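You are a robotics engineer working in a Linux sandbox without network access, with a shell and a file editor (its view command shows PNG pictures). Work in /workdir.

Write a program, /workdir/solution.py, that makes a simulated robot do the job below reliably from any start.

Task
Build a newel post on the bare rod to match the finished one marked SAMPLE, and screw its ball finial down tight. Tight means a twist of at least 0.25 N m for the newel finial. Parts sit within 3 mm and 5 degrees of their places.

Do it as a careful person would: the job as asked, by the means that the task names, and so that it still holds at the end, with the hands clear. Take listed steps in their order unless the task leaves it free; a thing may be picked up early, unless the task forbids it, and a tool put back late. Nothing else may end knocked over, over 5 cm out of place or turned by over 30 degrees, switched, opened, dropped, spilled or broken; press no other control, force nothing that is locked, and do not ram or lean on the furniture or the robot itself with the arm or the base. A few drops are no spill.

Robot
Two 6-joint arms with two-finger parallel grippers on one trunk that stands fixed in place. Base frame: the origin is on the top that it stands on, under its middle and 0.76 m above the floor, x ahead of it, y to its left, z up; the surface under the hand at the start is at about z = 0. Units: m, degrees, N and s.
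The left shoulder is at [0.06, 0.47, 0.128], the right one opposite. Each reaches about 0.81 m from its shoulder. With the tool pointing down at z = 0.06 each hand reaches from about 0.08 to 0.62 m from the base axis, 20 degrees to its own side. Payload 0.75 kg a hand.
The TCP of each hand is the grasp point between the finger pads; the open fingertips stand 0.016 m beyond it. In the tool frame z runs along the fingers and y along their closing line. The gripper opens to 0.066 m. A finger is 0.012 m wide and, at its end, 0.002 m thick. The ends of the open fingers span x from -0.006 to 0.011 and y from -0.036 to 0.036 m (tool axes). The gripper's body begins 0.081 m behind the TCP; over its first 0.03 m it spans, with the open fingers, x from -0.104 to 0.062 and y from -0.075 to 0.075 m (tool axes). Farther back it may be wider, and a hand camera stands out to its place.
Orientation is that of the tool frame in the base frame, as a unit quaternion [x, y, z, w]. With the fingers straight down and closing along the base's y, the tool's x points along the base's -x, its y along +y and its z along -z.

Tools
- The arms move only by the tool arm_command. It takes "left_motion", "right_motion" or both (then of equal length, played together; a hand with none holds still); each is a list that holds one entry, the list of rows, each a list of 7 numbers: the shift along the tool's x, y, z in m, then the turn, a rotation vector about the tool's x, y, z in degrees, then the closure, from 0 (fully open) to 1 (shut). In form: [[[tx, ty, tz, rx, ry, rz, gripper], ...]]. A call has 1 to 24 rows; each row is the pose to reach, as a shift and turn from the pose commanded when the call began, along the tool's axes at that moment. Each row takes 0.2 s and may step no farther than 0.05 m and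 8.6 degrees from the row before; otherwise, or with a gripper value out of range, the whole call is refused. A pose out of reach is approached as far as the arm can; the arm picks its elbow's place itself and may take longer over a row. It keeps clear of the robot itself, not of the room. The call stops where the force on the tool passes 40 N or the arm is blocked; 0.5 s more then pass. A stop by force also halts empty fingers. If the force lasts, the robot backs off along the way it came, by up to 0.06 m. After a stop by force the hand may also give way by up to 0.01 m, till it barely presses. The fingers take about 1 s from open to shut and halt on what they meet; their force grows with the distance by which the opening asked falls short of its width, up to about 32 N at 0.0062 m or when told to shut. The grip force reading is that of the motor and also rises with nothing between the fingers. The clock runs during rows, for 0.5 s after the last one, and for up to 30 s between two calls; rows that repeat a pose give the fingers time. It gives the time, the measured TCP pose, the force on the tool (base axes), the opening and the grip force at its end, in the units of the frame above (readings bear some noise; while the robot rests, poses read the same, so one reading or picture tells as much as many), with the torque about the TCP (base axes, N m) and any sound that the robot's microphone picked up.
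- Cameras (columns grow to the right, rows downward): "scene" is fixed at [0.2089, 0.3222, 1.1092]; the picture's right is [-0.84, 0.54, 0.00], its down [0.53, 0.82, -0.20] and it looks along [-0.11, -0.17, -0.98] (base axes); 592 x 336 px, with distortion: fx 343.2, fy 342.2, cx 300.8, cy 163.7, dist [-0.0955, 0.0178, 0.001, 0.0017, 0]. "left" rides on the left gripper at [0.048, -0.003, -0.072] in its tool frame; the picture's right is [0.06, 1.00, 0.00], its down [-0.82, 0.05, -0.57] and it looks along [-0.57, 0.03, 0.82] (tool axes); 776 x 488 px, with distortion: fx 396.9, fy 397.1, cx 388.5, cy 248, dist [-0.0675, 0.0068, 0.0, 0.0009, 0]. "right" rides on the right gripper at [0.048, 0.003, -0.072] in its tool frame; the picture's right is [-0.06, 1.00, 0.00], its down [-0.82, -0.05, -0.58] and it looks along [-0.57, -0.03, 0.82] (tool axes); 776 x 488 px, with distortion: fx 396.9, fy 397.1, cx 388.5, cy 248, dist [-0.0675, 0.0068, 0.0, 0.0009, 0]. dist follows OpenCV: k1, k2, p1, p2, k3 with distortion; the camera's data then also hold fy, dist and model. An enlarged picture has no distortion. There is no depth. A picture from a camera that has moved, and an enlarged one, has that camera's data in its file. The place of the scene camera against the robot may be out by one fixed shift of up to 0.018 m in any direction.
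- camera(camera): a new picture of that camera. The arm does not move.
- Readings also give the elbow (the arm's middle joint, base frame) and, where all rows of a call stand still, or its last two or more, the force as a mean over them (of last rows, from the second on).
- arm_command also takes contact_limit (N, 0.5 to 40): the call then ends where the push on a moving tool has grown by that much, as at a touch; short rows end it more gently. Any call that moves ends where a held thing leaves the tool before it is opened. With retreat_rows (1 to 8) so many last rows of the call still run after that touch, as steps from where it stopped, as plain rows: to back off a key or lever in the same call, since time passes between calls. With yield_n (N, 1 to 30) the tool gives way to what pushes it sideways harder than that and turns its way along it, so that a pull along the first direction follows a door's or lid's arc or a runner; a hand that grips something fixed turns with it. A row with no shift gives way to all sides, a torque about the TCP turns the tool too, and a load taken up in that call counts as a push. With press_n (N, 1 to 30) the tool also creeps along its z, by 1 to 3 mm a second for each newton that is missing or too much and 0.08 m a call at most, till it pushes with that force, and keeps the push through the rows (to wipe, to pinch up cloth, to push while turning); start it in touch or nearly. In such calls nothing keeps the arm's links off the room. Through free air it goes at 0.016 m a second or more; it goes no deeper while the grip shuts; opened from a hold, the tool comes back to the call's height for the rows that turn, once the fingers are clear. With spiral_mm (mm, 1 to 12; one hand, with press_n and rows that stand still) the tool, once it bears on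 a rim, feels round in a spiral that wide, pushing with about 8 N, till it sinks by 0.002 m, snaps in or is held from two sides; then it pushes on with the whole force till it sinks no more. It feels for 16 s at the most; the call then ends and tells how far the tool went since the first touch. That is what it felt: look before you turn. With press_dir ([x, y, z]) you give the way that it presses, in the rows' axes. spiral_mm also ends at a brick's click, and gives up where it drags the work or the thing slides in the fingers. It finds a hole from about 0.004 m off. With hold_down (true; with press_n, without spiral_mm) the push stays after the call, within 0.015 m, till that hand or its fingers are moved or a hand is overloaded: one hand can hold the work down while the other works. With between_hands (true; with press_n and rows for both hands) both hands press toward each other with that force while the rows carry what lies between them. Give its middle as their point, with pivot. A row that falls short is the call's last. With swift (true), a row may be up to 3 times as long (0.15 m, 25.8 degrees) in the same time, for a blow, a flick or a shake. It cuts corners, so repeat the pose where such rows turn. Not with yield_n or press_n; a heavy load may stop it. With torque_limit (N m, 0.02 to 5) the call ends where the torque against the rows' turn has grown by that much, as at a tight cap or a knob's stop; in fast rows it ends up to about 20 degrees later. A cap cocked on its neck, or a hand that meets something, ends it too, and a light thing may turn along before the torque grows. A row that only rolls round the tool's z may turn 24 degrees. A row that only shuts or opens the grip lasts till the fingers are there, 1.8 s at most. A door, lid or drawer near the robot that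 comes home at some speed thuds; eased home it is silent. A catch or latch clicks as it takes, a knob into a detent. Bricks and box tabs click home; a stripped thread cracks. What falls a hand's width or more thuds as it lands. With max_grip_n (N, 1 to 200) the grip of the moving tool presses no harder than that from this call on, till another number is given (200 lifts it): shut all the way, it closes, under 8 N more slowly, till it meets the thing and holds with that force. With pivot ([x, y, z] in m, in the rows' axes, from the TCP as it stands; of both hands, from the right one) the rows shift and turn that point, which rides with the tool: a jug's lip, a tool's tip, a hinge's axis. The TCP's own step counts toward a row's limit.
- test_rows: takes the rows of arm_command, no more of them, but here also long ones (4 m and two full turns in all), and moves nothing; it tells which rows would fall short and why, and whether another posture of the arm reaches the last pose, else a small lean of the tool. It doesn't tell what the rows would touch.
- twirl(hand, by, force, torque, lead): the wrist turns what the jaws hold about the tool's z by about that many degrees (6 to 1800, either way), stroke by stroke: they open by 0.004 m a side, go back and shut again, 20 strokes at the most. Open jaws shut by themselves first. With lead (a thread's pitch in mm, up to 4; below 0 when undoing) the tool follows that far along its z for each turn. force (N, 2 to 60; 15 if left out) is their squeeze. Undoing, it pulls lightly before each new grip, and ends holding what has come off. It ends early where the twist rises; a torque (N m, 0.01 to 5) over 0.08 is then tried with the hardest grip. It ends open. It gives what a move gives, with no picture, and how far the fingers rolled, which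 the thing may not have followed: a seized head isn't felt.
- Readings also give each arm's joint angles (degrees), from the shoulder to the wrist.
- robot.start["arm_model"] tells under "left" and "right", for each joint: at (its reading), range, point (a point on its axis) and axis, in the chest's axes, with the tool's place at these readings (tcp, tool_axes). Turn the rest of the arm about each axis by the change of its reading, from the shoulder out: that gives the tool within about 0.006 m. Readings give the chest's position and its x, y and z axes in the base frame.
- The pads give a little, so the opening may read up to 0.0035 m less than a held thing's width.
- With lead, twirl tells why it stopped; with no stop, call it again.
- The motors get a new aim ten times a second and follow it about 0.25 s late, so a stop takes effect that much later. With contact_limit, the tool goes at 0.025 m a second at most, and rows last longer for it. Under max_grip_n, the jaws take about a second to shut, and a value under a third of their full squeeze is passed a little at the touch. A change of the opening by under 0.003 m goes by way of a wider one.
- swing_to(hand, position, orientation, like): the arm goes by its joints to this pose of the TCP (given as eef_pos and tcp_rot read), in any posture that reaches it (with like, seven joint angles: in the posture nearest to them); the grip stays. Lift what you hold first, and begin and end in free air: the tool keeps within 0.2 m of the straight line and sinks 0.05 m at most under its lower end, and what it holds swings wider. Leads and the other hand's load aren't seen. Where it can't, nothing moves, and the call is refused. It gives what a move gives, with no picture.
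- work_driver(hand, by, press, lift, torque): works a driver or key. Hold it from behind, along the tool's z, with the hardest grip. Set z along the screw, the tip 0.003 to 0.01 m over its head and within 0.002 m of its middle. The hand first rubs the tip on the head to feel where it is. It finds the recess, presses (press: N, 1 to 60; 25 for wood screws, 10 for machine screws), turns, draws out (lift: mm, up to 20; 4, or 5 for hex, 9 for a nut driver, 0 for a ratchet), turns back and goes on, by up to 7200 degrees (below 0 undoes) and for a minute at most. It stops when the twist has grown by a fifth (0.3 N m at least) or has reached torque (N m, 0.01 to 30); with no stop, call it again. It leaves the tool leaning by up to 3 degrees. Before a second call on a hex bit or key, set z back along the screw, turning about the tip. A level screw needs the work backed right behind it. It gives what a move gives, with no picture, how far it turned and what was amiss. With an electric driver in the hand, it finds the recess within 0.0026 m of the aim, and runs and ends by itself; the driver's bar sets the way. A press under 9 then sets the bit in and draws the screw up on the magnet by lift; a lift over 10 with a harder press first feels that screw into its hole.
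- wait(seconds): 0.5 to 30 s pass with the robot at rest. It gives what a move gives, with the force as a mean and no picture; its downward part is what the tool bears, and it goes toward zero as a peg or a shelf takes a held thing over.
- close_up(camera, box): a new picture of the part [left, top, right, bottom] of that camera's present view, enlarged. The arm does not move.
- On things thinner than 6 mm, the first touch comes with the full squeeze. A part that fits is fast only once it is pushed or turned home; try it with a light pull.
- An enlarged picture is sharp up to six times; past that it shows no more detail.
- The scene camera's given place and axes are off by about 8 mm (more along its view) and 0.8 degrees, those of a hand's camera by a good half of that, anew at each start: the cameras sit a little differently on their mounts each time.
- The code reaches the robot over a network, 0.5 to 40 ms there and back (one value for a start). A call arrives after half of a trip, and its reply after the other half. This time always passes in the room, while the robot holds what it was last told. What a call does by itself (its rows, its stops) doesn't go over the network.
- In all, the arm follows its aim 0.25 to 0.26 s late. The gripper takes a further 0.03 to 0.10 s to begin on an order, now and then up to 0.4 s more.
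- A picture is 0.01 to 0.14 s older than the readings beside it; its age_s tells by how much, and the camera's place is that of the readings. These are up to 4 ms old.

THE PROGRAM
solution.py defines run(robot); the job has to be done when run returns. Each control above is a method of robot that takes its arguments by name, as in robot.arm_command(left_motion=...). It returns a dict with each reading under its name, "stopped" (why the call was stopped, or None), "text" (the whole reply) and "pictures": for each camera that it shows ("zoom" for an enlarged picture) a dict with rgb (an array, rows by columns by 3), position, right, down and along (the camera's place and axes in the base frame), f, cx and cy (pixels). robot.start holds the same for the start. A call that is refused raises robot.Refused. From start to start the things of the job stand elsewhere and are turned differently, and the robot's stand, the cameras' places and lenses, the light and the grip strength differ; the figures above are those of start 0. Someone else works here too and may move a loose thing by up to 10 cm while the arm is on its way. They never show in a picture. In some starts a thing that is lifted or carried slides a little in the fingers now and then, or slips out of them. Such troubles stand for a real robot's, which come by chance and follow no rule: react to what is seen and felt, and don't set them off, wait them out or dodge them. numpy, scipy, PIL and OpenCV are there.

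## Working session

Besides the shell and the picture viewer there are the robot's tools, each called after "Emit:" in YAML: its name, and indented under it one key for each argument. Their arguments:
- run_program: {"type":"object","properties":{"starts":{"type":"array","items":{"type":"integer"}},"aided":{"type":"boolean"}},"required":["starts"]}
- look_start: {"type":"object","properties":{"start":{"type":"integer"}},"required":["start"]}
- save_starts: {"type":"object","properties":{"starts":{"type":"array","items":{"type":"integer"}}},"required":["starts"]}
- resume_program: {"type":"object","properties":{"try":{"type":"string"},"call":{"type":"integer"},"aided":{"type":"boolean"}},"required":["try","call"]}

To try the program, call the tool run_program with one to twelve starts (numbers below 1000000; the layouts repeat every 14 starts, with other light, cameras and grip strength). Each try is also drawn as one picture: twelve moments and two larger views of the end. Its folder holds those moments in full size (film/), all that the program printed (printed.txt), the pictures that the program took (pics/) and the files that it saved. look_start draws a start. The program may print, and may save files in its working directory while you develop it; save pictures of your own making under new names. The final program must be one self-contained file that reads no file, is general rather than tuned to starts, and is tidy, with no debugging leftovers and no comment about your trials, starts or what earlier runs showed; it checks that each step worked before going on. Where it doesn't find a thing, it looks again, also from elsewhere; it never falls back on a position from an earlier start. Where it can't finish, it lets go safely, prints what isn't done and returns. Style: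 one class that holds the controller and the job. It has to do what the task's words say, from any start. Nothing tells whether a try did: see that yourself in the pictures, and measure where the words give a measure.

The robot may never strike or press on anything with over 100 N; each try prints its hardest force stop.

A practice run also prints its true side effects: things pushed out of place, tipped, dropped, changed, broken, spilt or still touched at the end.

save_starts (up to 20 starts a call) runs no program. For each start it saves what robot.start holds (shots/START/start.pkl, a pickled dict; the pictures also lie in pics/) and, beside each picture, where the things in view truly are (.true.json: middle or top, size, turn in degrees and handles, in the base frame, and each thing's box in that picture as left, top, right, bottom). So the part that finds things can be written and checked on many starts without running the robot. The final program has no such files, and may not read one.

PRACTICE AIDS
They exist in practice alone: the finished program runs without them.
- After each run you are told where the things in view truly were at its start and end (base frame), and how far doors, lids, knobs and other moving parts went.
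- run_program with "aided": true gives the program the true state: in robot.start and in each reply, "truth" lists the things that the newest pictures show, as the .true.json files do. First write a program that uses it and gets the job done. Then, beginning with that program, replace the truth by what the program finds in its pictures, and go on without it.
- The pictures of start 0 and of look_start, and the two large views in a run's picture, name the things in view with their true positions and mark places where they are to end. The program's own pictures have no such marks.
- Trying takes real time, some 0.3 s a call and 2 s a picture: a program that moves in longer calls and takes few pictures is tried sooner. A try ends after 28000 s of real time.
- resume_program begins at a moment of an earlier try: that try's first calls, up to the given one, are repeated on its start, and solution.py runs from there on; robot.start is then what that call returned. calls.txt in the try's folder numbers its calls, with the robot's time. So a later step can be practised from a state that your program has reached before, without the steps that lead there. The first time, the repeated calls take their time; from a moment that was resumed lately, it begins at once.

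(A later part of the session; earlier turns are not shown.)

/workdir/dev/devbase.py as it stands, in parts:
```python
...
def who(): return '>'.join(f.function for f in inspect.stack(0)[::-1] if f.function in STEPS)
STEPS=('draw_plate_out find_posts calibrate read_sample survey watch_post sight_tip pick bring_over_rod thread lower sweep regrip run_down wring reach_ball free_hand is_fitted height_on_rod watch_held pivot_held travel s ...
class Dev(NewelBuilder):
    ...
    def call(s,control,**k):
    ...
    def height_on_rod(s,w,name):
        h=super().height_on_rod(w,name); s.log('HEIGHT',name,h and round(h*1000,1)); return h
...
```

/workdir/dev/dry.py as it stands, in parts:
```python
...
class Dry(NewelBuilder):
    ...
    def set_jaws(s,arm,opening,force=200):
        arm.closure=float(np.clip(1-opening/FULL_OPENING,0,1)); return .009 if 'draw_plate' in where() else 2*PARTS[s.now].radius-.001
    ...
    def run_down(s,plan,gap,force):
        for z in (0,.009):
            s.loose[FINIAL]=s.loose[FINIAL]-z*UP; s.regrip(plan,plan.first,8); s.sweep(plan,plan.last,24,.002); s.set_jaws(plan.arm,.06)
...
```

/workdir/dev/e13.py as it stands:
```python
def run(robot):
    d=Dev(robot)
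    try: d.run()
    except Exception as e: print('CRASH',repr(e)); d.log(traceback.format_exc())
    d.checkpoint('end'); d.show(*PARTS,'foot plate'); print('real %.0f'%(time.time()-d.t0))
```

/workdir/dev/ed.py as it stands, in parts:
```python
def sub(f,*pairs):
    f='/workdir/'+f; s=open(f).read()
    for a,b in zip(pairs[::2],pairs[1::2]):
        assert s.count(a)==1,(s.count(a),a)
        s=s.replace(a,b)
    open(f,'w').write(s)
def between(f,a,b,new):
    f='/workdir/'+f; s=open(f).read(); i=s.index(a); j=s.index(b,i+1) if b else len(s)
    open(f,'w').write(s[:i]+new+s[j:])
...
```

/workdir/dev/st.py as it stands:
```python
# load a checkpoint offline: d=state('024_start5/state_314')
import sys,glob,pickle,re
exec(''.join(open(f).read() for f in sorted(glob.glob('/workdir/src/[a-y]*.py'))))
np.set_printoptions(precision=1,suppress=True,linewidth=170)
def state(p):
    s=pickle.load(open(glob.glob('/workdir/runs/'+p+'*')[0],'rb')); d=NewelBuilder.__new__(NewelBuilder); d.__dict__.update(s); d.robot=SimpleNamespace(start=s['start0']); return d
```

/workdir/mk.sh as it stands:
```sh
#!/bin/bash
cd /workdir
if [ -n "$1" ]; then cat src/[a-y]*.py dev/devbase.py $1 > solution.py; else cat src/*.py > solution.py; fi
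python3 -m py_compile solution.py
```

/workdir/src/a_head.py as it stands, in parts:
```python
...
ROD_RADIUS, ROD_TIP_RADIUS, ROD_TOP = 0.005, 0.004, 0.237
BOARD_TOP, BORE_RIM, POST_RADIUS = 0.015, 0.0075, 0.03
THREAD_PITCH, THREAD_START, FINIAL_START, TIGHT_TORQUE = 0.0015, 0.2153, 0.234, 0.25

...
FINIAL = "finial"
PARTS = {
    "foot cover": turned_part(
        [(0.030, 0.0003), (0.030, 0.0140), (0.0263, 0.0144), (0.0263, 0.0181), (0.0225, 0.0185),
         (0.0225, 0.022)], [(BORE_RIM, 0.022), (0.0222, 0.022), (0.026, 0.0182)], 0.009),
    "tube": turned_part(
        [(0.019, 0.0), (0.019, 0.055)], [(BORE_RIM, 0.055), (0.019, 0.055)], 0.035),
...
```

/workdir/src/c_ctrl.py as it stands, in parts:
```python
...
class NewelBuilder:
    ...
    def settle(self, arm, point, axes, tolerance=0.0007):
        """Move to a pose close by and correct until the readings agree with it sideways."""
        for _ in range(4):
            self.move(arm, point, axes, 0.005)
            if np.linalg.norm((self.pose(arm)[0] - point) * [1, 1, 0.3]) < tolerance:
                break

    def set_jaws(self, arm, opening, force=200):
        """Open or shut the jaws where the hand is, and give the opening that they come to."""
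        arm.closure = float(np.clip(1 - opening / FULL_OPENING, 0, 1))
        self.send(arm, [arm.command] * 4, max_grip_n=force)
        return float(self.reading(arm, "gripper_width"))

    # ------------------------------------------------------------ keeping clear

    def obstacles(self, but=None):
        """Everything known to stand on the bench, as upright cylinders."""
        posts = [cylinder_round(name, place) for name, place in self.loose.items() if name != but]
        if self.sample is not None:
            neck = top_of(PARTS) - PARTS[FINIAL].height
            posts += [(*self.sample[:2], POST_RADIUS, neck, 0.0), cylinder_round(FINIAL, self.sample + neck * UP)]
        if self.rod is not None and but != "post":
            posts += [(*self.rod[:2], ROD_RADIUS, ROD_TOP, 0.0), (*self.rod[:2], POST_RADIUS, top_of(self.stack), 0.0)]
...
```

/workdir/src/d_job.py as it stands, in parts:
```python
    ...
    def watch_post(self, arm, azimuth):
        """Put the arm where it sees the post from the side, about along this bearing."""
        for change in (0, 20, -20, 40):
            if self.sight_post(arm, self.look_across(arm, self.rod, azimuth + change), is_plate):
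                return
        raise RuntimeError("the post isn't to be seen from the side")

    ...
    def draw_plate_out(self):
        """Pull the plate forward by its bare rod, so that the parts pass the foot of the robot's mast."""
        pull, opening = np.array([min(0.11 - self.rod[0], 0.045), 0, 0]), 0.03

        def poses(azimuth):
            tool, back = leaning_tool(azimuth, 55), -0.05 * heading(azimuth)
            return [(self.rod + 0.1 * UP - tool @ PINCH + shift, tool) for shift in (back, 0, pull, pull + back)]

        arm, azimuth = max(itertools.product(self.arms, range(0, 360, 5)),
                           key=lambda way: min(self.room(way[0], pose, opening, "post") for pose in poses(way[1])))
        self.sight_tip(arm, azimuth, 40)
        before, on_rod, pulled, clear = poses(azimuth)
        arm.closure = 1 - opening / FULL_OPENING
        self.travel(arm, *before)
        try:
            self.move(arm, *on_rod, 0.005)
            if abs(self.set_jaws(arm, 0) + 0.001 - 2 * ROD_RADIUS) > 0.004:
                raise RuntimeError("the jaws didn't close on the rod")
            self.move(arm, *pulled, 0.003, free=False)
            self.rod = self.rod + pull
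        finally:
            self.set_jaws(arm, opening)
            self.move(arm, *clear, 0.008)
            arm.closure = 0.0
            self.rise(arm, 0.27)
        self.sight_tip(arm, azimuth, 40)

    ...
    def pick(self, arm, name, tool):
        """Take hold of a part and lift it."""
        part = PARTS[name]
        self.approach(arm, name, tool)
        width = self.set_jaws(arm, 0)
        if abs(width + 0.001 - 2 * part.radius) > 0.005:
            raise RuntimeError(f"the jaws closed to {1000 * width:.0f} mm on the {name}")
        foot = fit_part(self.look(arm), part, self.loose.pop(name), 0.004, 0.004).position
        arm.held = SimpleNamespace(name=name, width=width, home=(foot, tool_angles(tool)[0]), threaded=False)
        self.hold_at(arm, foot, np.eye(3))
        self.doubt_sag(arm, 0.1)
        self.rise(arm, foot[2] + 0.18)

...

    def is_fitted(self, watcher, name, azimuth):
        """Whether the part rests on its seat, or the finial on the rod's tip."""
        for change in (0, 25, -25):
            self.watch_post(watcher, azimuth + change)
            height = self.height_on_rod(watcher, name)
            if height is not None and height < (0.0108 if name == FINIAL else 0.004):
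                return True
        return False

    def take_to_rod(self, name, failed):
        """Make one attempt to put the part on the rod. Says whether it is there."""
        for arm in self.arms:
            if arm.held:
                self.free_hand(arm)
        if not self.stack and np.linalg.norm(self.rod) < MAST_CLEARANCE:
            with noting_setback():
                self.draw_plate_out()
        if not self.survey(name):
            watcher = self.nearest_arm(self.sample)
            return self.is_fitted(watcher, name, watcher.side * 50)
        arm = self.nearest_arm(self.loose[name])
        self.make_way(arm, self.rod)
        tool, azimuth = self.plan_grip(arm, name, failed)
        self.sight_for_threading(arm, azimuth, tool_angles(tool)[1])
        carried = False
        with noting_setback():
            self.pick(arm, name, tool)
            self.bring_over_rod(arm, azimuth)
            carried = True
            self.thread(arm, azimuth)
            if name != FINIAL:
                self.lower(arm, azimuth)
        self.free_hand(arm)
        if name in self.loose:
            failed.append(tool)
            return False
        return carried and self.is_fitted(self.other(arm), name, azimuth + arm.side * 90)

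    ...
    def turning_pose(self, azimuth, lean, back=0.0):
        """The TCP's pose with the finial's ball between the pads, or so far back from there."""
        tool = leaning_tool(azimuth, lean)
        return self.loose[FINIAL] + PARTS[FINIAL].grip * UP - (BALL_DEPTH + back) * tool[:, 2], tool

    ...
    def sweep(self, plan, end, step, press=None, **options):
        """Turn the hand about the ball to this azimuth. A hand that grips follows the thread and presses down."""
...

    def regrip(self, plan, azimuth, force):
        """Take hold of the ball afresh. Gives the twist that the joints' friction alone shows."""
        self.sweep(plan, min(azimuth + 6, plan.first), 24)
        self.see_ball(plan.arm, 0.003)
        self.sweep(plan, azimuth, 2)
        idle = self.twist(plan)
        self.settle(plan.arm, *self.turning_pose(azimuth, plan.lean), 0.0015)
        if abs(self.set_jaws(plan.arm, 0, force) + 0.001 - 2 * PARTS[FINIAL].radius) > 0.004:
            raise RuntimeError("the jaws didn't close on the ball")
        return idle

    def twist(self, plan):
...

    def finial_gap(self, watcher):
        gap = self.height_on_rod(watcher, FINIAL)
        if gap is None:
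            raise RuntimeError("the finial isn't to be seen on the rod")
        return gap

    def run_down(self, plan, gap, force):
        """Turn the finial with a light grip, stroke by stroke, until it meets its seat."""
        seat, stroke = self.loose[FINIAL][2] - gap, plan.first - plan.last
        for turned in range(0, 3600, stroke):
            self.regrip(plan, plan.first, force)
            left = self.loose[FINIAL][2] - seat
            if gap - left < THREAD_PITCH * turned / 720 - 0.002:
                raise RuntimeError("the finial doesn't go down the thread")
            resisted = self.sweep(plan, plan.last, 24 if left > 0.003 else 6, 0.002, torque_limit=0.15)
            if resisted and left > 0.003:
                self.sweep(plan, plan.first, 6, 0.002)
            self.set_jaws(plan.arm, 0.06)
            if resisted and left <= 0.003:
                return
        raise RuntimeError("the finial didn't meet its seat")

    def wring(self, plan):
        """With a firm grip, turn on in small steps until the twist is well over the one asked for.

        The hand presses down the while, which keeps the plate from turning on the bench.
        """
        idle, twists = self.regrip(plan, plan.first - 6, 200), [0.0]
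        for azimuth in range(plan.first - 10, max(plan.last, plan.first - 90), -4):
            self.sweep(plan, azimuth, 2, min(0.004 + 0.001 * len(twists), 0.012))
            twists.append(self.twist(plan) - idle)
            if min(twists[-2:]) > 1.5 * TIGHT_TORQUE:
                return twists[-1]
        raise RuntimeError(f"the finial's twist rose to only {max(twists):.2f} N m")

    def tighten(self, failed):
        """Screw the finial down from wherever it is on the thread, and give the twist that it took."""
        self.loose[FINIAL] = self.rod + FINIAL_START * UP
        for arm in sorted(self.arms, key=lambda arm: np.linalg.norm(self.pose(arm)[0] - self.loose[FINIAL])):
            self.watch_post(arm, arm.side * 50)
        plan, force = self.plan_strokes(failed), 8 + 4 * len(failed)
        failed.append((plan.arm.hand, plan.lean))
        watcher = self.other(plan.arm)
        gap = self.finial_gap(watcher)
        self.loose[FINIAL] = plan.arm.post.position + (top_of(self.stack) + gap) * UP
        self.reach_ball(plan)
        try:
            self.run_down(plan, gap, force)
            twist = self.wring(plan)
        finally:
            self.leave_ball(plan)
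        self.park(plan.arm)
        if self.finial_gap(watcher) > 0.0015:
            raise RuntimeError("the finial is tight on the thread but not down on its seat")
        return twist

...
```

```bash
cd /workdir && for d in runs/031_* runs/030_* runs/028_*; do [ -f $d/dev.log ] || continue; echo "## $(basename $d)"; awk '/===== tighten/{p=1} p' $d/dev.log | grep -E "run_down>sweep|BALL|run_down>regrip>set_jaws" | grep -B4 -A1 -E "'swift': False.*stopped" | sed 's/tighten>//; s/(the readings.*//; s/run_down>//; s/{.swift.: False, .torque_limit.: 0.15}//; s/ F \[[^]]*\]//; s/(right hand).*//; s/(left hand).*//' | cut -c1-110 | tail -6; done 2>&1 | head -120
```

```text
## 031_start0
421 tighten>sweep r t 612.1 p [148.9 -18.4 269.5] az -174 lean -0.1 Mz 0.01 w 45.8 8.5  
422 tighten>sweep r t 615.8 p [150.5 -17.2 269.5] az 90 lean 1.1 Mz 0.08 w 45.8 7.5  
425 BALL [150.5 -17.9 226.3] [(-89.0, 0.225), (-89.0, 0.0)]
428 tighten>regrip>set_jaws r t 623.9 p [151.6 -18.8 270.8] az -30 lean 0.2 Mz 0.02 w 46.4 8.3 {'max_grip_n': 
429 tighten>sweep r t 629.9 p [150.9 -17.7 263.4] az -129 lean 0.2 Mz -0.09 w 46.7 7.7  stopped in row 18 
432 BALL [150.1 -17.8 225.8] [(-125.0, 0.225), (-89.0, 0.0)]
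## 031_start109
444 tighten>sweep r t 646.7 p [147.7 -30.9 270.4] az -170 lean -0.1 Mz 0.03 w 46.0 6.0  
445 tighten>sweep r t 650.7 p [149.8 -31.  271.3] az 90 lean 1.0 Mz 0.07 w 45.8 6.4  
448 BALL [149.6 -29.8 226.6] [(-63.0, 0.225), (-89.0, 0.0)]
452 tighten>regrip>set_jaws r t 659.8 p [150.6 -30.3 269. ] az -30 lean 0.1 Mz -0.03 w 46.9 4.9 {'max_grip_n':
453 tighten>sweep r t 664.3 p [149.9 -29.6 264.3] az -87 lean 0.0 Mz -0.2 w 45.9 7.9  stopped in row 10 
456 BALL [149.4 -29.7 226.4] [(-112.0, 0.225), (-89.0, 0.0)]
## 031_start110
458 tighten>sweep r t 690.4 p [136.9 -18.1 267.9] az 179 lean 0.3 Mz 0.05 w 45.9 7.9  
459 tighten>sweep r t 693.9 p [137.7 -17.3 266.8] az 90 lean 0.3 Mz 0.08 w 45.9 8.0  
462 BALL [137.5 -18.  227.5] [(-13.0, 0.225), (-93.0, 0.0)]
465 tighten>regrip>set_jaws r t 702.9 p [138.6 -18.7 270.2] az -40 lean 0.2 Mz 0.05 w 45.8 7.5 {'max_grip_n': 
466 tighten>sweep r t 709.1 p [135.6 -19.3 270.5] az -154 lean -0.4 Mz -0.17 w 46.1 8.3  stopped in row 21 
469 BALL [137.6 -18.1 227.2] [(-125.0, 0.225), (-93.0, 0.0)]
## 031_start201
615 tighten>regrip>set_jaws l t 880.4 p [ 99.4  -7.4 269.9] az -140 lean -0.1 Mz -0.01 w 45.8 9.2 {'max_grip_n
616 tighten>sweep l t 885.9 p [ 99.6  -6.7 270.3] az 130 lean -0.4 Mz 0.07 w 45.8 8.5  
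619 BALL [ 99.5  -7.2 228.4] [(-76.0, 0.225), (-91.0, 0.0)]
622 tighten>regrip>set_jaws l t 893.2 p [ 99.7  -7.1 270.1] az -140 lean -0.0 Mz -0.01 w 47.1 5.5 {'max_grip_n
623 tighten>sweep l t 896.7 p [102.3  -7.7 269.8] az 175 lean -0.3 Mz -0.2 w 45.8 6.8  stopped in row 9 
626 BALL [ 99.4  -7.4 228.4] [(-109.0, 0.225), (-91.0, 0.0)]
## 031_start202
535 BALL [147.7 -21.5 226. ] [(-145.0, 0.225), (-99.0, 0.0)]
537 BALL [148.1 -21.3 226.3] [(-145.0, 0.225), (-99.0, 0.0)]
540 BALL [148.3 -21.5 226.2] [(-145.0, 0.225), (-99.0, 0.0)]
543 tighten>regrip>set_jaws r t 811.3 p [149.9 -20.8 266.1] az 20 lean -9.9 Mz 0.12 w 46.7 9.1 {'max_grip_n': 
544 tighten>sweep r t 812.8 p [148.8 -21.3 266.2] az 6 lean -10.0 Mz -0.18 w 46.1 9.4  stopped in row 3 
547 BALL [148.2 -21.3 226.2] [(-146.0, 0.225), (-99.0, 0.0)]
## 031_start203
414 tighten>sweep r t 618.3 p [156.8 -23.1 259.7] az 138 lean -0.0 Mz 0.06 w 43.9 6.5  
415 tighten>sweep r t 619.4 p [160.4 -23.3 259.4] az 121 lean -0.5 Mz 0.24 w 44.7 8.9  
418 BALL [161.5 -25.5 227.2] [(-125.0, 0.225), (-101.0, 0.0)]
421 tighten>regrip>set_jaws r t 628.0 p [161.4 -25.5 268.9] az 60 lean 0.0 Mz 0.01 w 46.2 8.6 {'max_grip_n': 8
422 tighten>sweep r t 629.2 p [161.5 -25.5 268.7] az 50 lean 0.2 Mz -0.06 w 46.7 5.1  stopped in row 4 
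425 BALL [161.5 -25.3 227.3] [(-126.0, 0.225), (-101.0, 0.0)]
## 031_start204
480 BALL [139.6 -36.2 227.1] [(-148.0, 0.225), (-99.0, 0.0)]
482 BALL [139.6 -36.2 226.8] [(-148.0, 0.225), (-99.0, 0.0)]
485 BALL [139.4 -36.3 226.6] [(-148.0, 0.225), (-99.0, 0.0)]
488 tighten>regrip>set_jaws r t 719.3 p [140.7 -35.2 267.7] az 40 lean -10.1 Mz -0.06 w 46.6 10.6 {'max_grip_n
489 tighten>sweep r t 721.8 p [141.1 -36.2 267.8] az 15 lean -9.9 Mz -0.18 w 46.0 10.8  stopped in row 6 
492 BALL [139.  -36.9 226.7] [(-164.0, 0.225), (-99.0, 0.0)]
## 031_start205
423 tighten>sweep r t 631.5 p [150.8 -30.9 270.4] az -151 lean -0.1 Mz 0.06 w 46.0 8.7  
424 tighten>sweep r t 636.1 p [151.4 -30.7 270.7] az 91 lean 0.9 Mz 0.08 w 46.0 8.7  
427 BALL [151.4 -30.4 227.5] [(-12.0, 0.226), (-100.0, 0.0)]
430 tighten>regrip>set_jaws r t 644.5 p [152.3 -30.8 269.4] az -10 lean 0.2 Mz 0.02 w 45.6 8.5 {'max_grip_n': 
431 tighten>sweep r t 651.9 p [150.5 -31.7 269.1] az -137 lean -0.3 Mz -0.26 w 45.6 8.6  stopped in row 23 
434 BALL [151.4 -30.6 227.1] [(-137.0, 0.225), (-100.0, 0.0)]
## 031_start206
487 tighten>sweep r t 702.9 p [148.5 -23.3 268.3] az 179 lean -0.0 Mz 0.05 w 45.8 9.0  
488 tighten>sweep r t 706.4 p [148.8 -23.4 268.6] az 90 lean 0.7 Mz 0.08 w 45.8 8.2  
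491 BALL [148.5 -22.7 226.2] [(-12.0, 0.225), (-98.0, 0.0)]
494 tighten>regrip>set_jaws r t 714.9 p [148.5 -22.7 267.7] az -40 lean -0.2 Mz -0.04 w 45.8 8.6 {'max_grip_n'
495 tighten>sweep r t 722.0 p [148.7 -23.2 267.6] az -154 lean -0.4 Mz -0.19 w 46.2 8.7  stopped in row 21 
498 BALL [148.6 -23.  225.9] [(-129.0, 0.225), (-98.0, 0.0)]
## 031_start207
495 tighten>sweep r t 737.1 p [146.  -29.3 269.1] az 179 lean 0.3 Mz 0.08 w 46.5 6.2  
496 tighten>sweep r t 740.7 p [147.1 -28.4 269.4] az 90 lean 0.9 Mz 0.06 w 46.5 7.1  
499 BALL [147.3 -29.1 226.9] [(-33.0, 0.225), (-89.0, 0.0)]
502 tighten>regrip>set_jaws r t 749.9 p [147.9 -29.7 267.9] az -40 lean 0.1 Mz -0.07 w 46.4 8.7 {'max_grip_n':
503 tighten>sweep r t 755.5 p [146.2 -30.7 268. ] az -126 lean -0.1 Mz -0.18 w 46.7 9.1  stopped in row 16 
506 BALL [147.1 -29.1 226.5] [(-118.0, 0.225), (-89.0, 0.0)]
## 031_start208
458 tighten>sweep r t 680.4 p [137.4 -18.4 267.3] az -124 lean -10.0 Mz 0.11 w 46.9 9.9  
459 tighten>sweep r t 684.3 p [136.9 -17.2 267.1] az 140 lean -10.2 Mz 0.0 w 46.9 9.4  
462 BALL [137.6 -17.8 227. ] [(-83.0, 0.225), (-93.0, 0.0)]
466 tighten>regrip>set_jaws r t 693.9 p [138.4 -17.3 268.9] az 20 lean -9.9 Mz -0.11 w 45.7 9.7 {'max_grip_n':
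467 tighten>sweep r t 697.6 p [138.5 -18.1 268.1] az -15 lean -9.8 Mz -0.28 w 45.7 9.7  stopped in row 8 
470 BALL [137.6 -18.  227.1] [(-118.0, 0.225), (-93.0, 0.0)]
## 031_start25
438 tighten>sweep r t 655.6 p [152.8 -30.7 268.5] az -174 lean -0.3 Mz 0.11 w 46.6 6.7  
439 tighten>sweep r t 659.4 p [152.1 -31.6 268.4] az 90 lean 0.5 Mz 0.08 w 46.6 6.5  
442 BALL [151.7 -30.6 226. ] [(-71.0, 0.225), (-89.0, 0.0)]
445 tighten>regrip>set_jaws r t 667.8 p [151.6 -30.6 269.5] az -30 lean -0.1 Mz 0.03 w 46.5 6.6 {'max_grip_n':
446 tighten>sweep r t 671.7 p [152.1 -30.4 266.7] az -98 lean -0.3 Mz -0.16 w 46.7 7.6  stopped in row 13 
449 BALL [151.8 -30.6 225.9] [(-119.0, 0.225), (-89.0, 0.0)]
## 030_start101
465 tighten>sweep r t 699.9 p [144.5 -37.8 266.8] az 111 lean -9.8 Mz 0.04 w 46.5 7.6  
468 BALL [144.8 -38.4 226.8] [(39.0, 0.226), (-95.0, 0.0)]
471 tighten>regrip>set_jaws r t 709.5 p [146.8 -37.  267.6] az 40 lean -9.8 Mz 0.04 w 46.0 7.3 {'max_grip_n': 
472 tighten>sweep r t 716.8 p [144.3 -40.6 267. ] az -102 lean -10.0 Mz 0.15 w 46.0 7.4  
473 tighten>sweep r t 719.5 p [143.5 -39.8 266.8] az -131 lean -9.7 Mz -0.25 w 46.0 8.0  stopped in row 6 
476 BALL [145.  -38.5 226.4] [(-131.0, 0.225), (-95.0, 0.0)]
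## 030_start103
449 tighten>sweep r t 655.2 p [148.6 -12.  267.6] az 179 lean 0.1 Mz 0.01 w 45.7 8.4  
450 tighten>sweep r t 658.8 p [149.3 -11.  267. ] az 91 lean 0.0 Mz 0.1 w 45.7 8.4  
453 BALL [149.3 -11.2 227.6] [(-11.0, 0.225), (-90.0, 0.0)]
456 tighten>regrip>set_jaws r t 667.0 p [149.4 -11.6 269.8] az -40 lean -0.1 Mz 0.01 w 45.8 8.4 {'max_grip_n':
457 tighten>sweep r t 673.3 p [149.1 -12.6 270.6] az -128 lean -0.6 Mz -0.15 w 45.8 9.1  stopped in row 16 
460 BALL [149.3 -11.6 227.6] [(-101.0, 0.225), (-90.0, 0.0)]
## 030_start105
427 tighten>sweep r t 631.0 p [158.5 -25.  268.7] az 132 lean 0.6 Mz 0.03 w 46.0 8.8  
428 tighten>sweep r t 631.9 p [158.5 -25.1 268.7] az 120 lean 0.7 Mz 0.04 w 46.0 8.6  
431 BALL [158.4 -25.1 227.1] [(-34.0, 0.225), (-99.0, 0.0)]
434 tighten>regrip>set_jaws r t 641.1 p [158.7 -25.  269.2] az 60 lean 0.1 Mz 0.12 w 46.6 6.2 {'max_grip_n': 8
435 tighten>sweep r t 647.7 p [158.7 -25.2 269. ] az -62 lean -0.9 Mz -0.1 w 46.1 9.0  stopped in row 22 
438 BALL [158.4 -25.3 226.7] [(-138.0, 0.225), (-99.0, 0.0)]
## 030_start109
424 tighten>sweep r t 619.8 p [149.7 -29.1 265.8] az -170 lean 0.1 Mz 0.02 w 45.8 6.6  
425 tighten>sweep r t 623.7 p [150.3 -28.9 265.1] az 90 lean -0.1 Mz 0.04 w 45.8 6.4  
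428 BALL [149.9 -28.8 226.2] [(-64.0, 0.225), (-89.0, 0.0)]
431 tighten>regrip>set_jaws r t 631.6 p [149.7 -28.7 269.9] az -30 lean -0.2 Mz -0.06 w 46.8 5.6 {'max_grip_n'
432 tighten>sweep r t 637.0 p [150.4 -30.3 268.9] az -94 lean -0.7 Mz -0.2 w 45.9 8.2  stopped in row 12 
435 BALL [149.9 -28.8 226.1] [(-119.0, 0.225), (-89.0, 0.0)]
## 030_start110
## 028_start11
443 tighten>sweep r t 640.0 p [151.3 -29.2 265.2] az -170 lean 0.0 Mz 0.01 w 46.1 7.1  
444 tighten>sweep r t 643.9 p [150.9 -29.7 264.4] az 90 lean -0.2 Mz 0.11 w 45.9 6.3  
447 BALL [150.4 -29.3 226.1] [(-89.0, 0.225), (-89.0, 0.0)]
450 tighten>regrip>set_jaws r t 653.0 p [150.6 -29.3 266.8] az -30 lean -0.0 Mz -0.04 w 46.6 9.5 {'max_grip_n'
451 tighten>sweep r t 655.9 p [151.  -29.6 267. ] az -63 lean -0.2 Mz -0.24 w 46.2 7.1  stopped in row 7 
454 BALL [150.9 -29.7 226.1] [(-114.0, 0.225), (-89.0, 0.0)]
```

```bash
cd /workdir && for s in 203:400:426 204:440:476; do IFS=: read n a b <<< "$s"; echo "## $n"; awk -v a=$a -v b=$b '$1>=a && $1<=b' runs/031_start$n/dev.log | grep -E "run_down>sweep|BALL|TWIST|regrip>set_jaws|MOVED foot plate|PRINT|STROKES" | sed 's/tighten>//; s/(the readings.*//; s/run_down>//; s/, .torque_limit.: 0.15//;  s/(right hand).*//; s/(left hand).*//' | cut -c1-140; done
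```

```text
## 203
400 BALL [159.7 -23.3 228.7] [(-86.0, 0.227), (-99.0, 0.0)]
401 TWIST -0.04
403 tighten>regrip>set_jaws r t 580.1 p [159.2 -23.8 271.8] az 60 lean -0.1 F [-0.6, -2.2, 3.6] Mz 0.01 w 46.7 5.8 {'max_grip_n': 8} 
404 tighten>sweep r t 588.3 p [159.8 -24.3 271.1] az -84 lean -0.9 F [0.5, 0.9, -4.7] Mz 0.04 w 46.8 6.1 {'swift': False} 
405 tighten>sweep r t 593.6 p [156.8 -23.  272. ] az 133 lean 1.2 F [-2.8, -4.1, -9.9] Mz 0.09 w 46.1 8.8 {'swift': False} 
406 tighten>sweep r t 594.5 p [157.7 -23.1 272. ] az 120 lean 1.3 F [-1.8, -2.7, -8.6] Mz 0.07 w 46.1 8.6 {'swift': False} 
409 BALL [159.5 -23.8 227.7] [(-12.0, 0.225), (-99.0, 0.0)]
410 TWIST -0.02
412 tighten>regrip>set_jaws r t 603.7 p [159.5 -24.  270. ] az 60 lean 0.5 F [0.6, 4.2, -0.6] Mz 0.05 w 46.4 9.0 {'max_grip_n': 8} 
413 tighten>sweep r t 611.0 p [160.2 -25.5 264.1] az -81 lean 0.6 F [3.4, 10.9, 14.1] Mz 0.13 w 47.2 9.1 {'swift': False} 
414 tighten>sweep r t 618.3 p [156.8 -23.1 259.7] az 138 lean -0.0 F [-4.6, -16.0, -7.9] Mz 0.06 w 43.9 6.5 {'swift': False} 
415 tighten>sweep r t 619.4 p [160.4 -23.3 259.4] az 121 lean -0.5 F [1.5, 3.9, 0.6] Mz 0.24 w 44.7 8.9 {'swift': False} 
418 BALL [161.5 -25.5 227.2] [(-125.0, 0.225), (-101.0, 0.0)]
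419 TWIST -0.09
421 tighten>regrip>set_jaws r t 628.0 p [161.4 -25.5 268.9] az 60 lean 0.0 F [-4.0, -17.2, -5.3] Mz 0.01 w 46.2 8.6 {'max_grip_n': 8} 
422 tighten>sweep r t 629.2 p [161.5 -25.5 268.7] az 50 lean 0.2 F [1.8, 7.2, 7.2] Mz -0.06 w 46.7 5.1 {'swift': False} stopped in row 4 
425 BALL [161.5 -25.3 227.3] [(-126.0, 0.225), (-101.0, 0.0)]
426 TWIST 0.03
## 204
441 tighten>regrip>set_jaws r t 633.1 p [134.8 -26.7 270.4] az -40 lean 0.3 F [-0.7, -4.7, 1.2] Mz 0.0 w 46.2 6.5 {'max_grip_n': 8} 
442 tighten>sweep r t 641.2 p [135.8 -27.5 270. ] az 179 lean 0.1 F [1.3, 11.0, 0.6] Mz 0.1 w 45.8 6.5 {'swift': False} 
443 tighten>sweep r t 644.7 p [135.5 -27.9 270.2] az 90 lean 0.7 F [1.3, 5.2, -3.4] Mz 0.03 w 45.8 6.5 {'swift': False} 
446 BALL [135.1 -27.1 227.5] [(-9.0, 0.226), (-94.0, 0.0)]
447 TWIST -0.06
449 tighten>regrip>set_jaws r t 652.8 p [134.8 -26.9 270.2] az -40 lean 0.2 F [1.2, 10.3, 0.3] Mz 0.04 w 45.9 7.7 {'max_grip_n': 8} 
450 tighten>sweep r t 658.7 p [135.7 -27.8 270. ] az 179 lean 0.2 F [3.3, 19.8, 11.1] Mz 0.17 w 45.9 7.1 {'swift': False} 
451 MOVED foot plate [0.133, -0.03, 0.118] -> [0.137, -0.036, 0.118] tilt 0 yaw -98.0
451 tighten>sweep r t 663.8 p [139.  -27.9 270.2] az 91 lean 1.0 F [4.4, 6.8, 1.0] Mz 0.2 w 46.0 6.7 {'swift': False} 
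454 BALL [133.8 -31.4 230.1] [(-175.0, 0.225), (-98.0, 0.0)]
455 TWIST 0.02
457 tighten>regrip>set_jaws r t 672.0 p [135.2 -30.2 271.9] az -40 lean 0.0 F [-1.1, -13.7, -3.9] Mz 0.1 w 46.7 7.3 {'max_grip_n': 8} 
458 MOVED foot plate [0.137, -0.036, 0.118] -> [0.137, -0.039, 0.118] tilt 0 yaw -99.0
458 tighten>sweep r t 673.0 p [136.4 -30.3 270.9] az -64 lean -0.3 F [-2.6, -13.5, -7.5] Mz -0.16 w 46.6 8.0 {'swift': True} stopped in row 
459 tighten>sweep r t 674.3 p [134.8 -31.9 271.1] az -39 lean -0.6 F [-0.6, -11.4, -7.6] Mz -0.12 w 46.3 8.2 {'swift': False} 
465 PRINT Setback: the finial isn't to be seen between the fingers.
474 STROKES right -10 40 -250 (-180, -10)
```

```bash
cd /workdir && cat dev/ed.py && cat > /tmp/e.py <<'EOF'
exec(open('/workdir/dev/ed.py').read())
sub(D,'''    def regrip(self, plan, azimuth, force):
        """Take hold of the ball afresh. Gives the twist that the joints' friction alone shows."""
''','''    def centre_on_ball(self, plan, azimuth):
        """Go back with open jaws for a new grip. Gives the twist that the joints' friction alone shows."""
''',
'''        self.settle(plan.arm, *self.turning_pose(azimuth, plan.lean), 0.0015)
        if abs(self.set_jaws(plan.arm, 0, force) + 0.001 - 2 * PARTS[FINIAL].radius) > 0.004:
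            raise RuntimeError("the jaws didn't close on the ball")
        return idle
''','''        self.settle(plan.arm, *self.turning_pose(azimuth, plan.lean), 0.0015)
        return idle
''',
'''        idle, twists = self.regrip(plan, plan.first - 6, 200), [0.0]
''','''        idle, twists = self.centre_on_ball(plan, plan.first - 6), [0.0]
        self.grip(plan.arm, "ball", PARTS[FINIAL].radius)
''',
'''            if abs(self.set_jaws(arm, 0) + 0.001 - 2 * ROD_RADIUS) > 0.004:
                raise RuntimeError("the jaws didn't close on the rod")
''','''            self.grip(arm, "rod", ROD_RADIUS)
''',
'''        width = self.set_jaws(arm, 0)
        if abs(width + 0.001 - 2 * part.radius) > 0.005:
            raise RuntimeError(f"the jaws closed to {1000 * width:.0f} mm on the {name}")
''','''        width = self.grip(arm, name, part.radius)
''')
between(D,'    def finial_gap(self, watcher):','    def wring(self, plan):','''    def run_down(self, plan, gap, force):
        """Turn the finial with a light grip, stroke by stroke, until it meets its seat.

        A limit on the torque counts from the start of a call. So near the seat a stroke is slow and takes
        one call, with a grip that doesn't slip before that limit is reached.
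        """
        seat, left, turned = self.loose[FINIAL][2] - gap, gap, 0
        while turned < 3600:
            self.centre_on_ball(plan, plan.first)
            left = min(left, self.loose[FINIAL][2] - seat)
            if gap - left < THREAD_PITCH * turned / 720 - 0.002:
                raise RuntimeError("the finial doesn't go down the thread")
            near = left < 0.003
            end = max(plan.last, plan.first - 130) if near else plan.last
            self.grip(plan.arm, "ball", PARTS[FINIAL].radius, force + 8 * near)
            resisted = self.sweep(plan, end, 6 if near else 24, 0.002, torque_limit=0.15)
            if resisted and not near:
                self.sweep(plan, plan.first, 6, 0.002)
            self.set_jaws(plan.arm, 0.06)
            if resisted and near:
                return
            turned += plan.first - end
        raise RuntimeError("the finial didn't meet its seat")

''')
between(D,'    def is_fitted(self, watcher, name, azimuth):','    def take_to_rod(','''    def gap_under(self, watcher, name, azimuth, widest):
        """The gap between the part and its seat; None if no view from the side shows it that far down the rod."""
        for change in (0, 25, -25):
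            self.watch_post(watcher, azimuth + change)
            height = self.height_on_rod(watcher, name)
            if height is not None and height < widest:
                return height
        return None

    def is_fitted(self, watcher, name, azimuth):
        """Whether the part rests on its seat, or the finial on the rod's tip."""
        return self.gap_under(watcher, name, azimuth, FINIAL_GAP if name == FINIAL else 0.004) is not None

''')
sub(D,'''        gap = self.finial_gap(watcher)
''','''        gap = self.gap_under(watcher, FINIAL, watcher.side * 50, FINIAL_GAP)
        if gap is None:
            raise RuntimeError("the finial isn't to be seen on the rod")
''','''        if self.finial_gap(watcher) > 0.0015:
''','''        if self.gap_under(watcher, FINIAL, watcher.side * 50, 0.0015) is None:
''')
sub(C,'''    # ------------------------------------------------------------ keeping clear
''','''    def grip(self, arm, name, radius, force=200):
        """Shut the jaws on a round thing, and give the opening, which has to suit its size."""
        width = self.set_jaws(arm, 0, force)
        if abs(width + 0.001 - 2 * radius) > 0.0045:
            raise RuntimeError(f"the jaws closed to {1000 * width:.0f} mm on the {name}")
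        return width

    # ------------------------------------------------------------ keeping clear
''')
sub(A,'''THREAD_PITCH, THREAD_START, FINIAL_START, TIGHT_TORQUE = 0.0015, 0.2153, 0.234, 0.25''','''THREAD_PITCH, THREAD_START, FINIAL_START, FINIAL_GAP, TIGHT_TORQUE = 0.0015, 0.2153, 0.234, 0.0108, 0.25''')
EOF
python3 /tmp/e.py && sed -i "s/^STEPS=('draw_plate_out/STEPS=('approach draw_plate_out/" dev/devbase.py && ./mk.sh dev/e13.py && grep -n "regrip\|finial_gap" src/*.py; cat dev/dry.py | head -70
```

```text
def sub(f,*pairs):
    f='/workdir/'+f; s=open(f).read()
    for a,b in zip(pairs[::2],pairs[1::2]):
        assert s.count(a)==1,(s.count(a),a)
        s=s.replace(a,b)
    open(f,'w').write(s)
def between(f,a,b,new):
    f='/workdir/'+f; s=open(f).read(); i=s.index(a); j=s.index(b,i+1) if b else len(s)
    open(f,'w').write(s[:i]+new+s[j:])
A,B,C,D='src/a_head.py','src/b_vision.py','src/c_ctrl.py','src/d_job.py'
# kinematic dry run with a perfect robot and perfect eyes: shows dead ends of the planning
exec(open('/workdir/dev/st.py').read())
from multiprocessing import Pool
import collections,traceback,io
class Dry(NewelBuilder):
    def joints(s,arm): return arm.q
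    def reading(s,arm,name): return np.array(arm.held.width if arm.held else (1-arm.closure)*FULL_OPENING)
    def follow(s,arm,path,free=True,**o):
        for p in path:
            q=inverse_kinematics(arm,*p)
            if q is None: raise RuntimeError('cannot reach %s in %s'%(np.round(p[0],3),where()))
            if np.abs(q-arm.q).max()>60: s.notes.append('JUMP %s'%where())
            arm.q=q
            body=np.vstack([HAND_BODY,finger_points(.05)])@p[1].T+p[0]
            g=min(gap_to_posts(body,ROBOT_POSTS),gap_to_posts(link_points(arm,q),ROBOT_POSTS[:3])-LINK_RADIUS)
            if g<0.002: s.notes.append('MAST %s'%where())
        if arm.held: s.last_seen[arm.held.name]=path[-1][0]
        return 'torque_limit' in o
    def set_jaws(s,arm,opening,force=200):
        arm.closure=float(np.clip(1-opening/FULL_OPENING,0,1)); return .009 if 'draw_plate' in where() else 2*PARTS[s.now].radius-.001
    def look(s,arm): return SimpleNamespace(box=None)
    def look_closely(s,arm,box): return s.look(arm)
    def box_around(s,*a): return None
    def look_over(s,spot,twist): return s.look_down(s.nearest_arm(spot),spot*[1,1,0],.38,40,twist)
    def check_loose(s,v): global TRUE; TRUE=s.true
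    def sight_post(s,arm,view,proof):
        arm.post=SimpleNamespace(position=s.rod.copy(),tip=s.rod+ROD_TOP*UP,axes=np.eye(3)); return True
    def watch_tip(s,*a): pass
    def watch_held(s,*a,**k): return True
    def see_ball(s,*a): pass
    def height_on_rod(s,w,name): return .009 if name==FINIAL and not s.wrung else 0
    def twist(s,p): s.tw+=.06; s.wrung=True; return s.tw
    def run_down(s,plan,gap,force):
        for z in (0,.009):
            s.loose[FINIAL]=s.loose[FINIAL]-z*UP; s.regrip(plan,plan.first,8); s.sweep(plan,plan.last,24,.002); s.set_jaws(plan.arm,.06)
def where(): return '>'.join(f.name for f in traceback.extract_stack() if f.name in vars(NewelBuilder) and f.name not in('follow','move','put_on','take_to_rod','__init__','run'))
find_parts=lambda v,c,*a:{n:(1,TRUE[n]) for n in c}
mask_post=lambda *a:None
fit_standing=fit_part=lambda v,p,g,*a:SimpleNamespace(position=g,support=1)
colour_match=lambda *a:1
on_floor=lambda v,p,g,f:g
def dry(rod,k=0,start=9,loose=None):
    d=state('027_start%d/state_*foot_cover'%start); d.__class__=Dry; d.notes=[]; d.tw=0; d.wrung=False
    names=list(PARTS); d.stack=names[:k]; d.loose={n:np.r_[d.tr[n]['centre'][:2],BOARD_TOP] for n in names[k:]}; d.loose.update(loose or {}); d.last_seen=dict(d.loose); d.true=dict(d.loose); d.rod=np.array(rod)
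    for a in d.arms:
        a.offsets=np.zeros(6); a.q=inverse_kinematics(a,np.array([.36,a.shoulder[1],.36]),leaning_tool(180,0)); a.held=None
    out=io.StringIO()
    with contextlib.redirect_stdout(out):
        try:
            for n in names[k:-1]: d.now=n; d.put_on(n); d.stack.append(n)
            d.now=FINIAL; d.fit_finial()
            for a in d.arms: d.park(a)
        except RuntimeError as e: print('GIVE UP',e)
    return list(collections.Counter(out.getvalue().splitlines()+d.notes).items())
def one(p): return p,dry([*p,0])
if __name__=='__main__':
    G=[(x,y) for x in (.048,.058,.07,.085,.11,.15,.2,.24) for y in (-.125,-.09,-.06,-.03,0,.02) if np.hypot(x-.145,y+.025)<.112]
    if len(sys.argv)>1: G=[(x,y) for x in (.04,.048,.058,.07,.08) for y in (-.06,-.03,0,.02)]
    with Pool(2) as P:
        for p,r in P.imap(one,G): print(p,r,flush=True)
```

```bash
cd /workdir && grep -h "HEIGHT finial" runs/03[01]_*/dev.log runs/028_*/dev.log | awk '{printf "%s ",$4} END{print ""}'
```

```text
9.7 9.2 0.4 9.2 9.2 0.2 9.5 9.1 -0.8 9.5 8.5 0.5 9.3 9.4 0.5 9.3 9.2 -0.7 9.3 9.1 -0.8 9.1 9.4 0.1 9.4 9.2 0.0 -0.5 -0.5 9.5 9.3 -0.7 9.4 9.4 -0.2 0.1 0.1 9.3 9.4 0.4 9.4 9.1 -0.7 9.5 9.3 -0.7 9.5 None 9.3 8.5 -0.8 9.3 9.4 -0.4 9.3 9.3 0.5 9.4 9.2 -0.8 9.5 9.2 -0.6 9.4 8.4 -0.7 9.4 9.3 -0.8 9.5 9.2 -0.6 9.3 9.4 -0.6 9.4 9.3 0.5 9.4 8.5 -0.1 9.3 9.3 0.5 9.6 9.2 0.3 9.5 9.5 0.6 
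```

```bash
cd /workdir && sed -i 's/s.regrip(plan,plan.first,8);/s.centre_on_ball(plan,plan.first); s.set_jaws(plan.arm,0);/' dev/dry.py && cat dev/st.py | head -20 && time python3 dev/dry.py 2>&1 | cut -c1-220 | grep -v "\[\]$" | head -30
```

```text
# load a checkpoint offline: d=state('024_start5/state_314')
import sys,glob,pickle,re
exec(''.join(open(f).read() for f in sorted(glob.glob('/workdir/src/[a-y]*.py'))))
np.set_printoptions(precision=1,suppress=True,linewidth=170)
def state(p):
    s=pickle.load(open(glob.glob('/workdir/runs/'+p+'*')[0],'rb')); d=NewelBuilder.__new__(NewelBuilder); d.__dict__.update(s); d.robot=SimpleNamespace(start=s['start0']); return d
real	3m1.021s
user	5m53.946s
sys	0m0.239s
```

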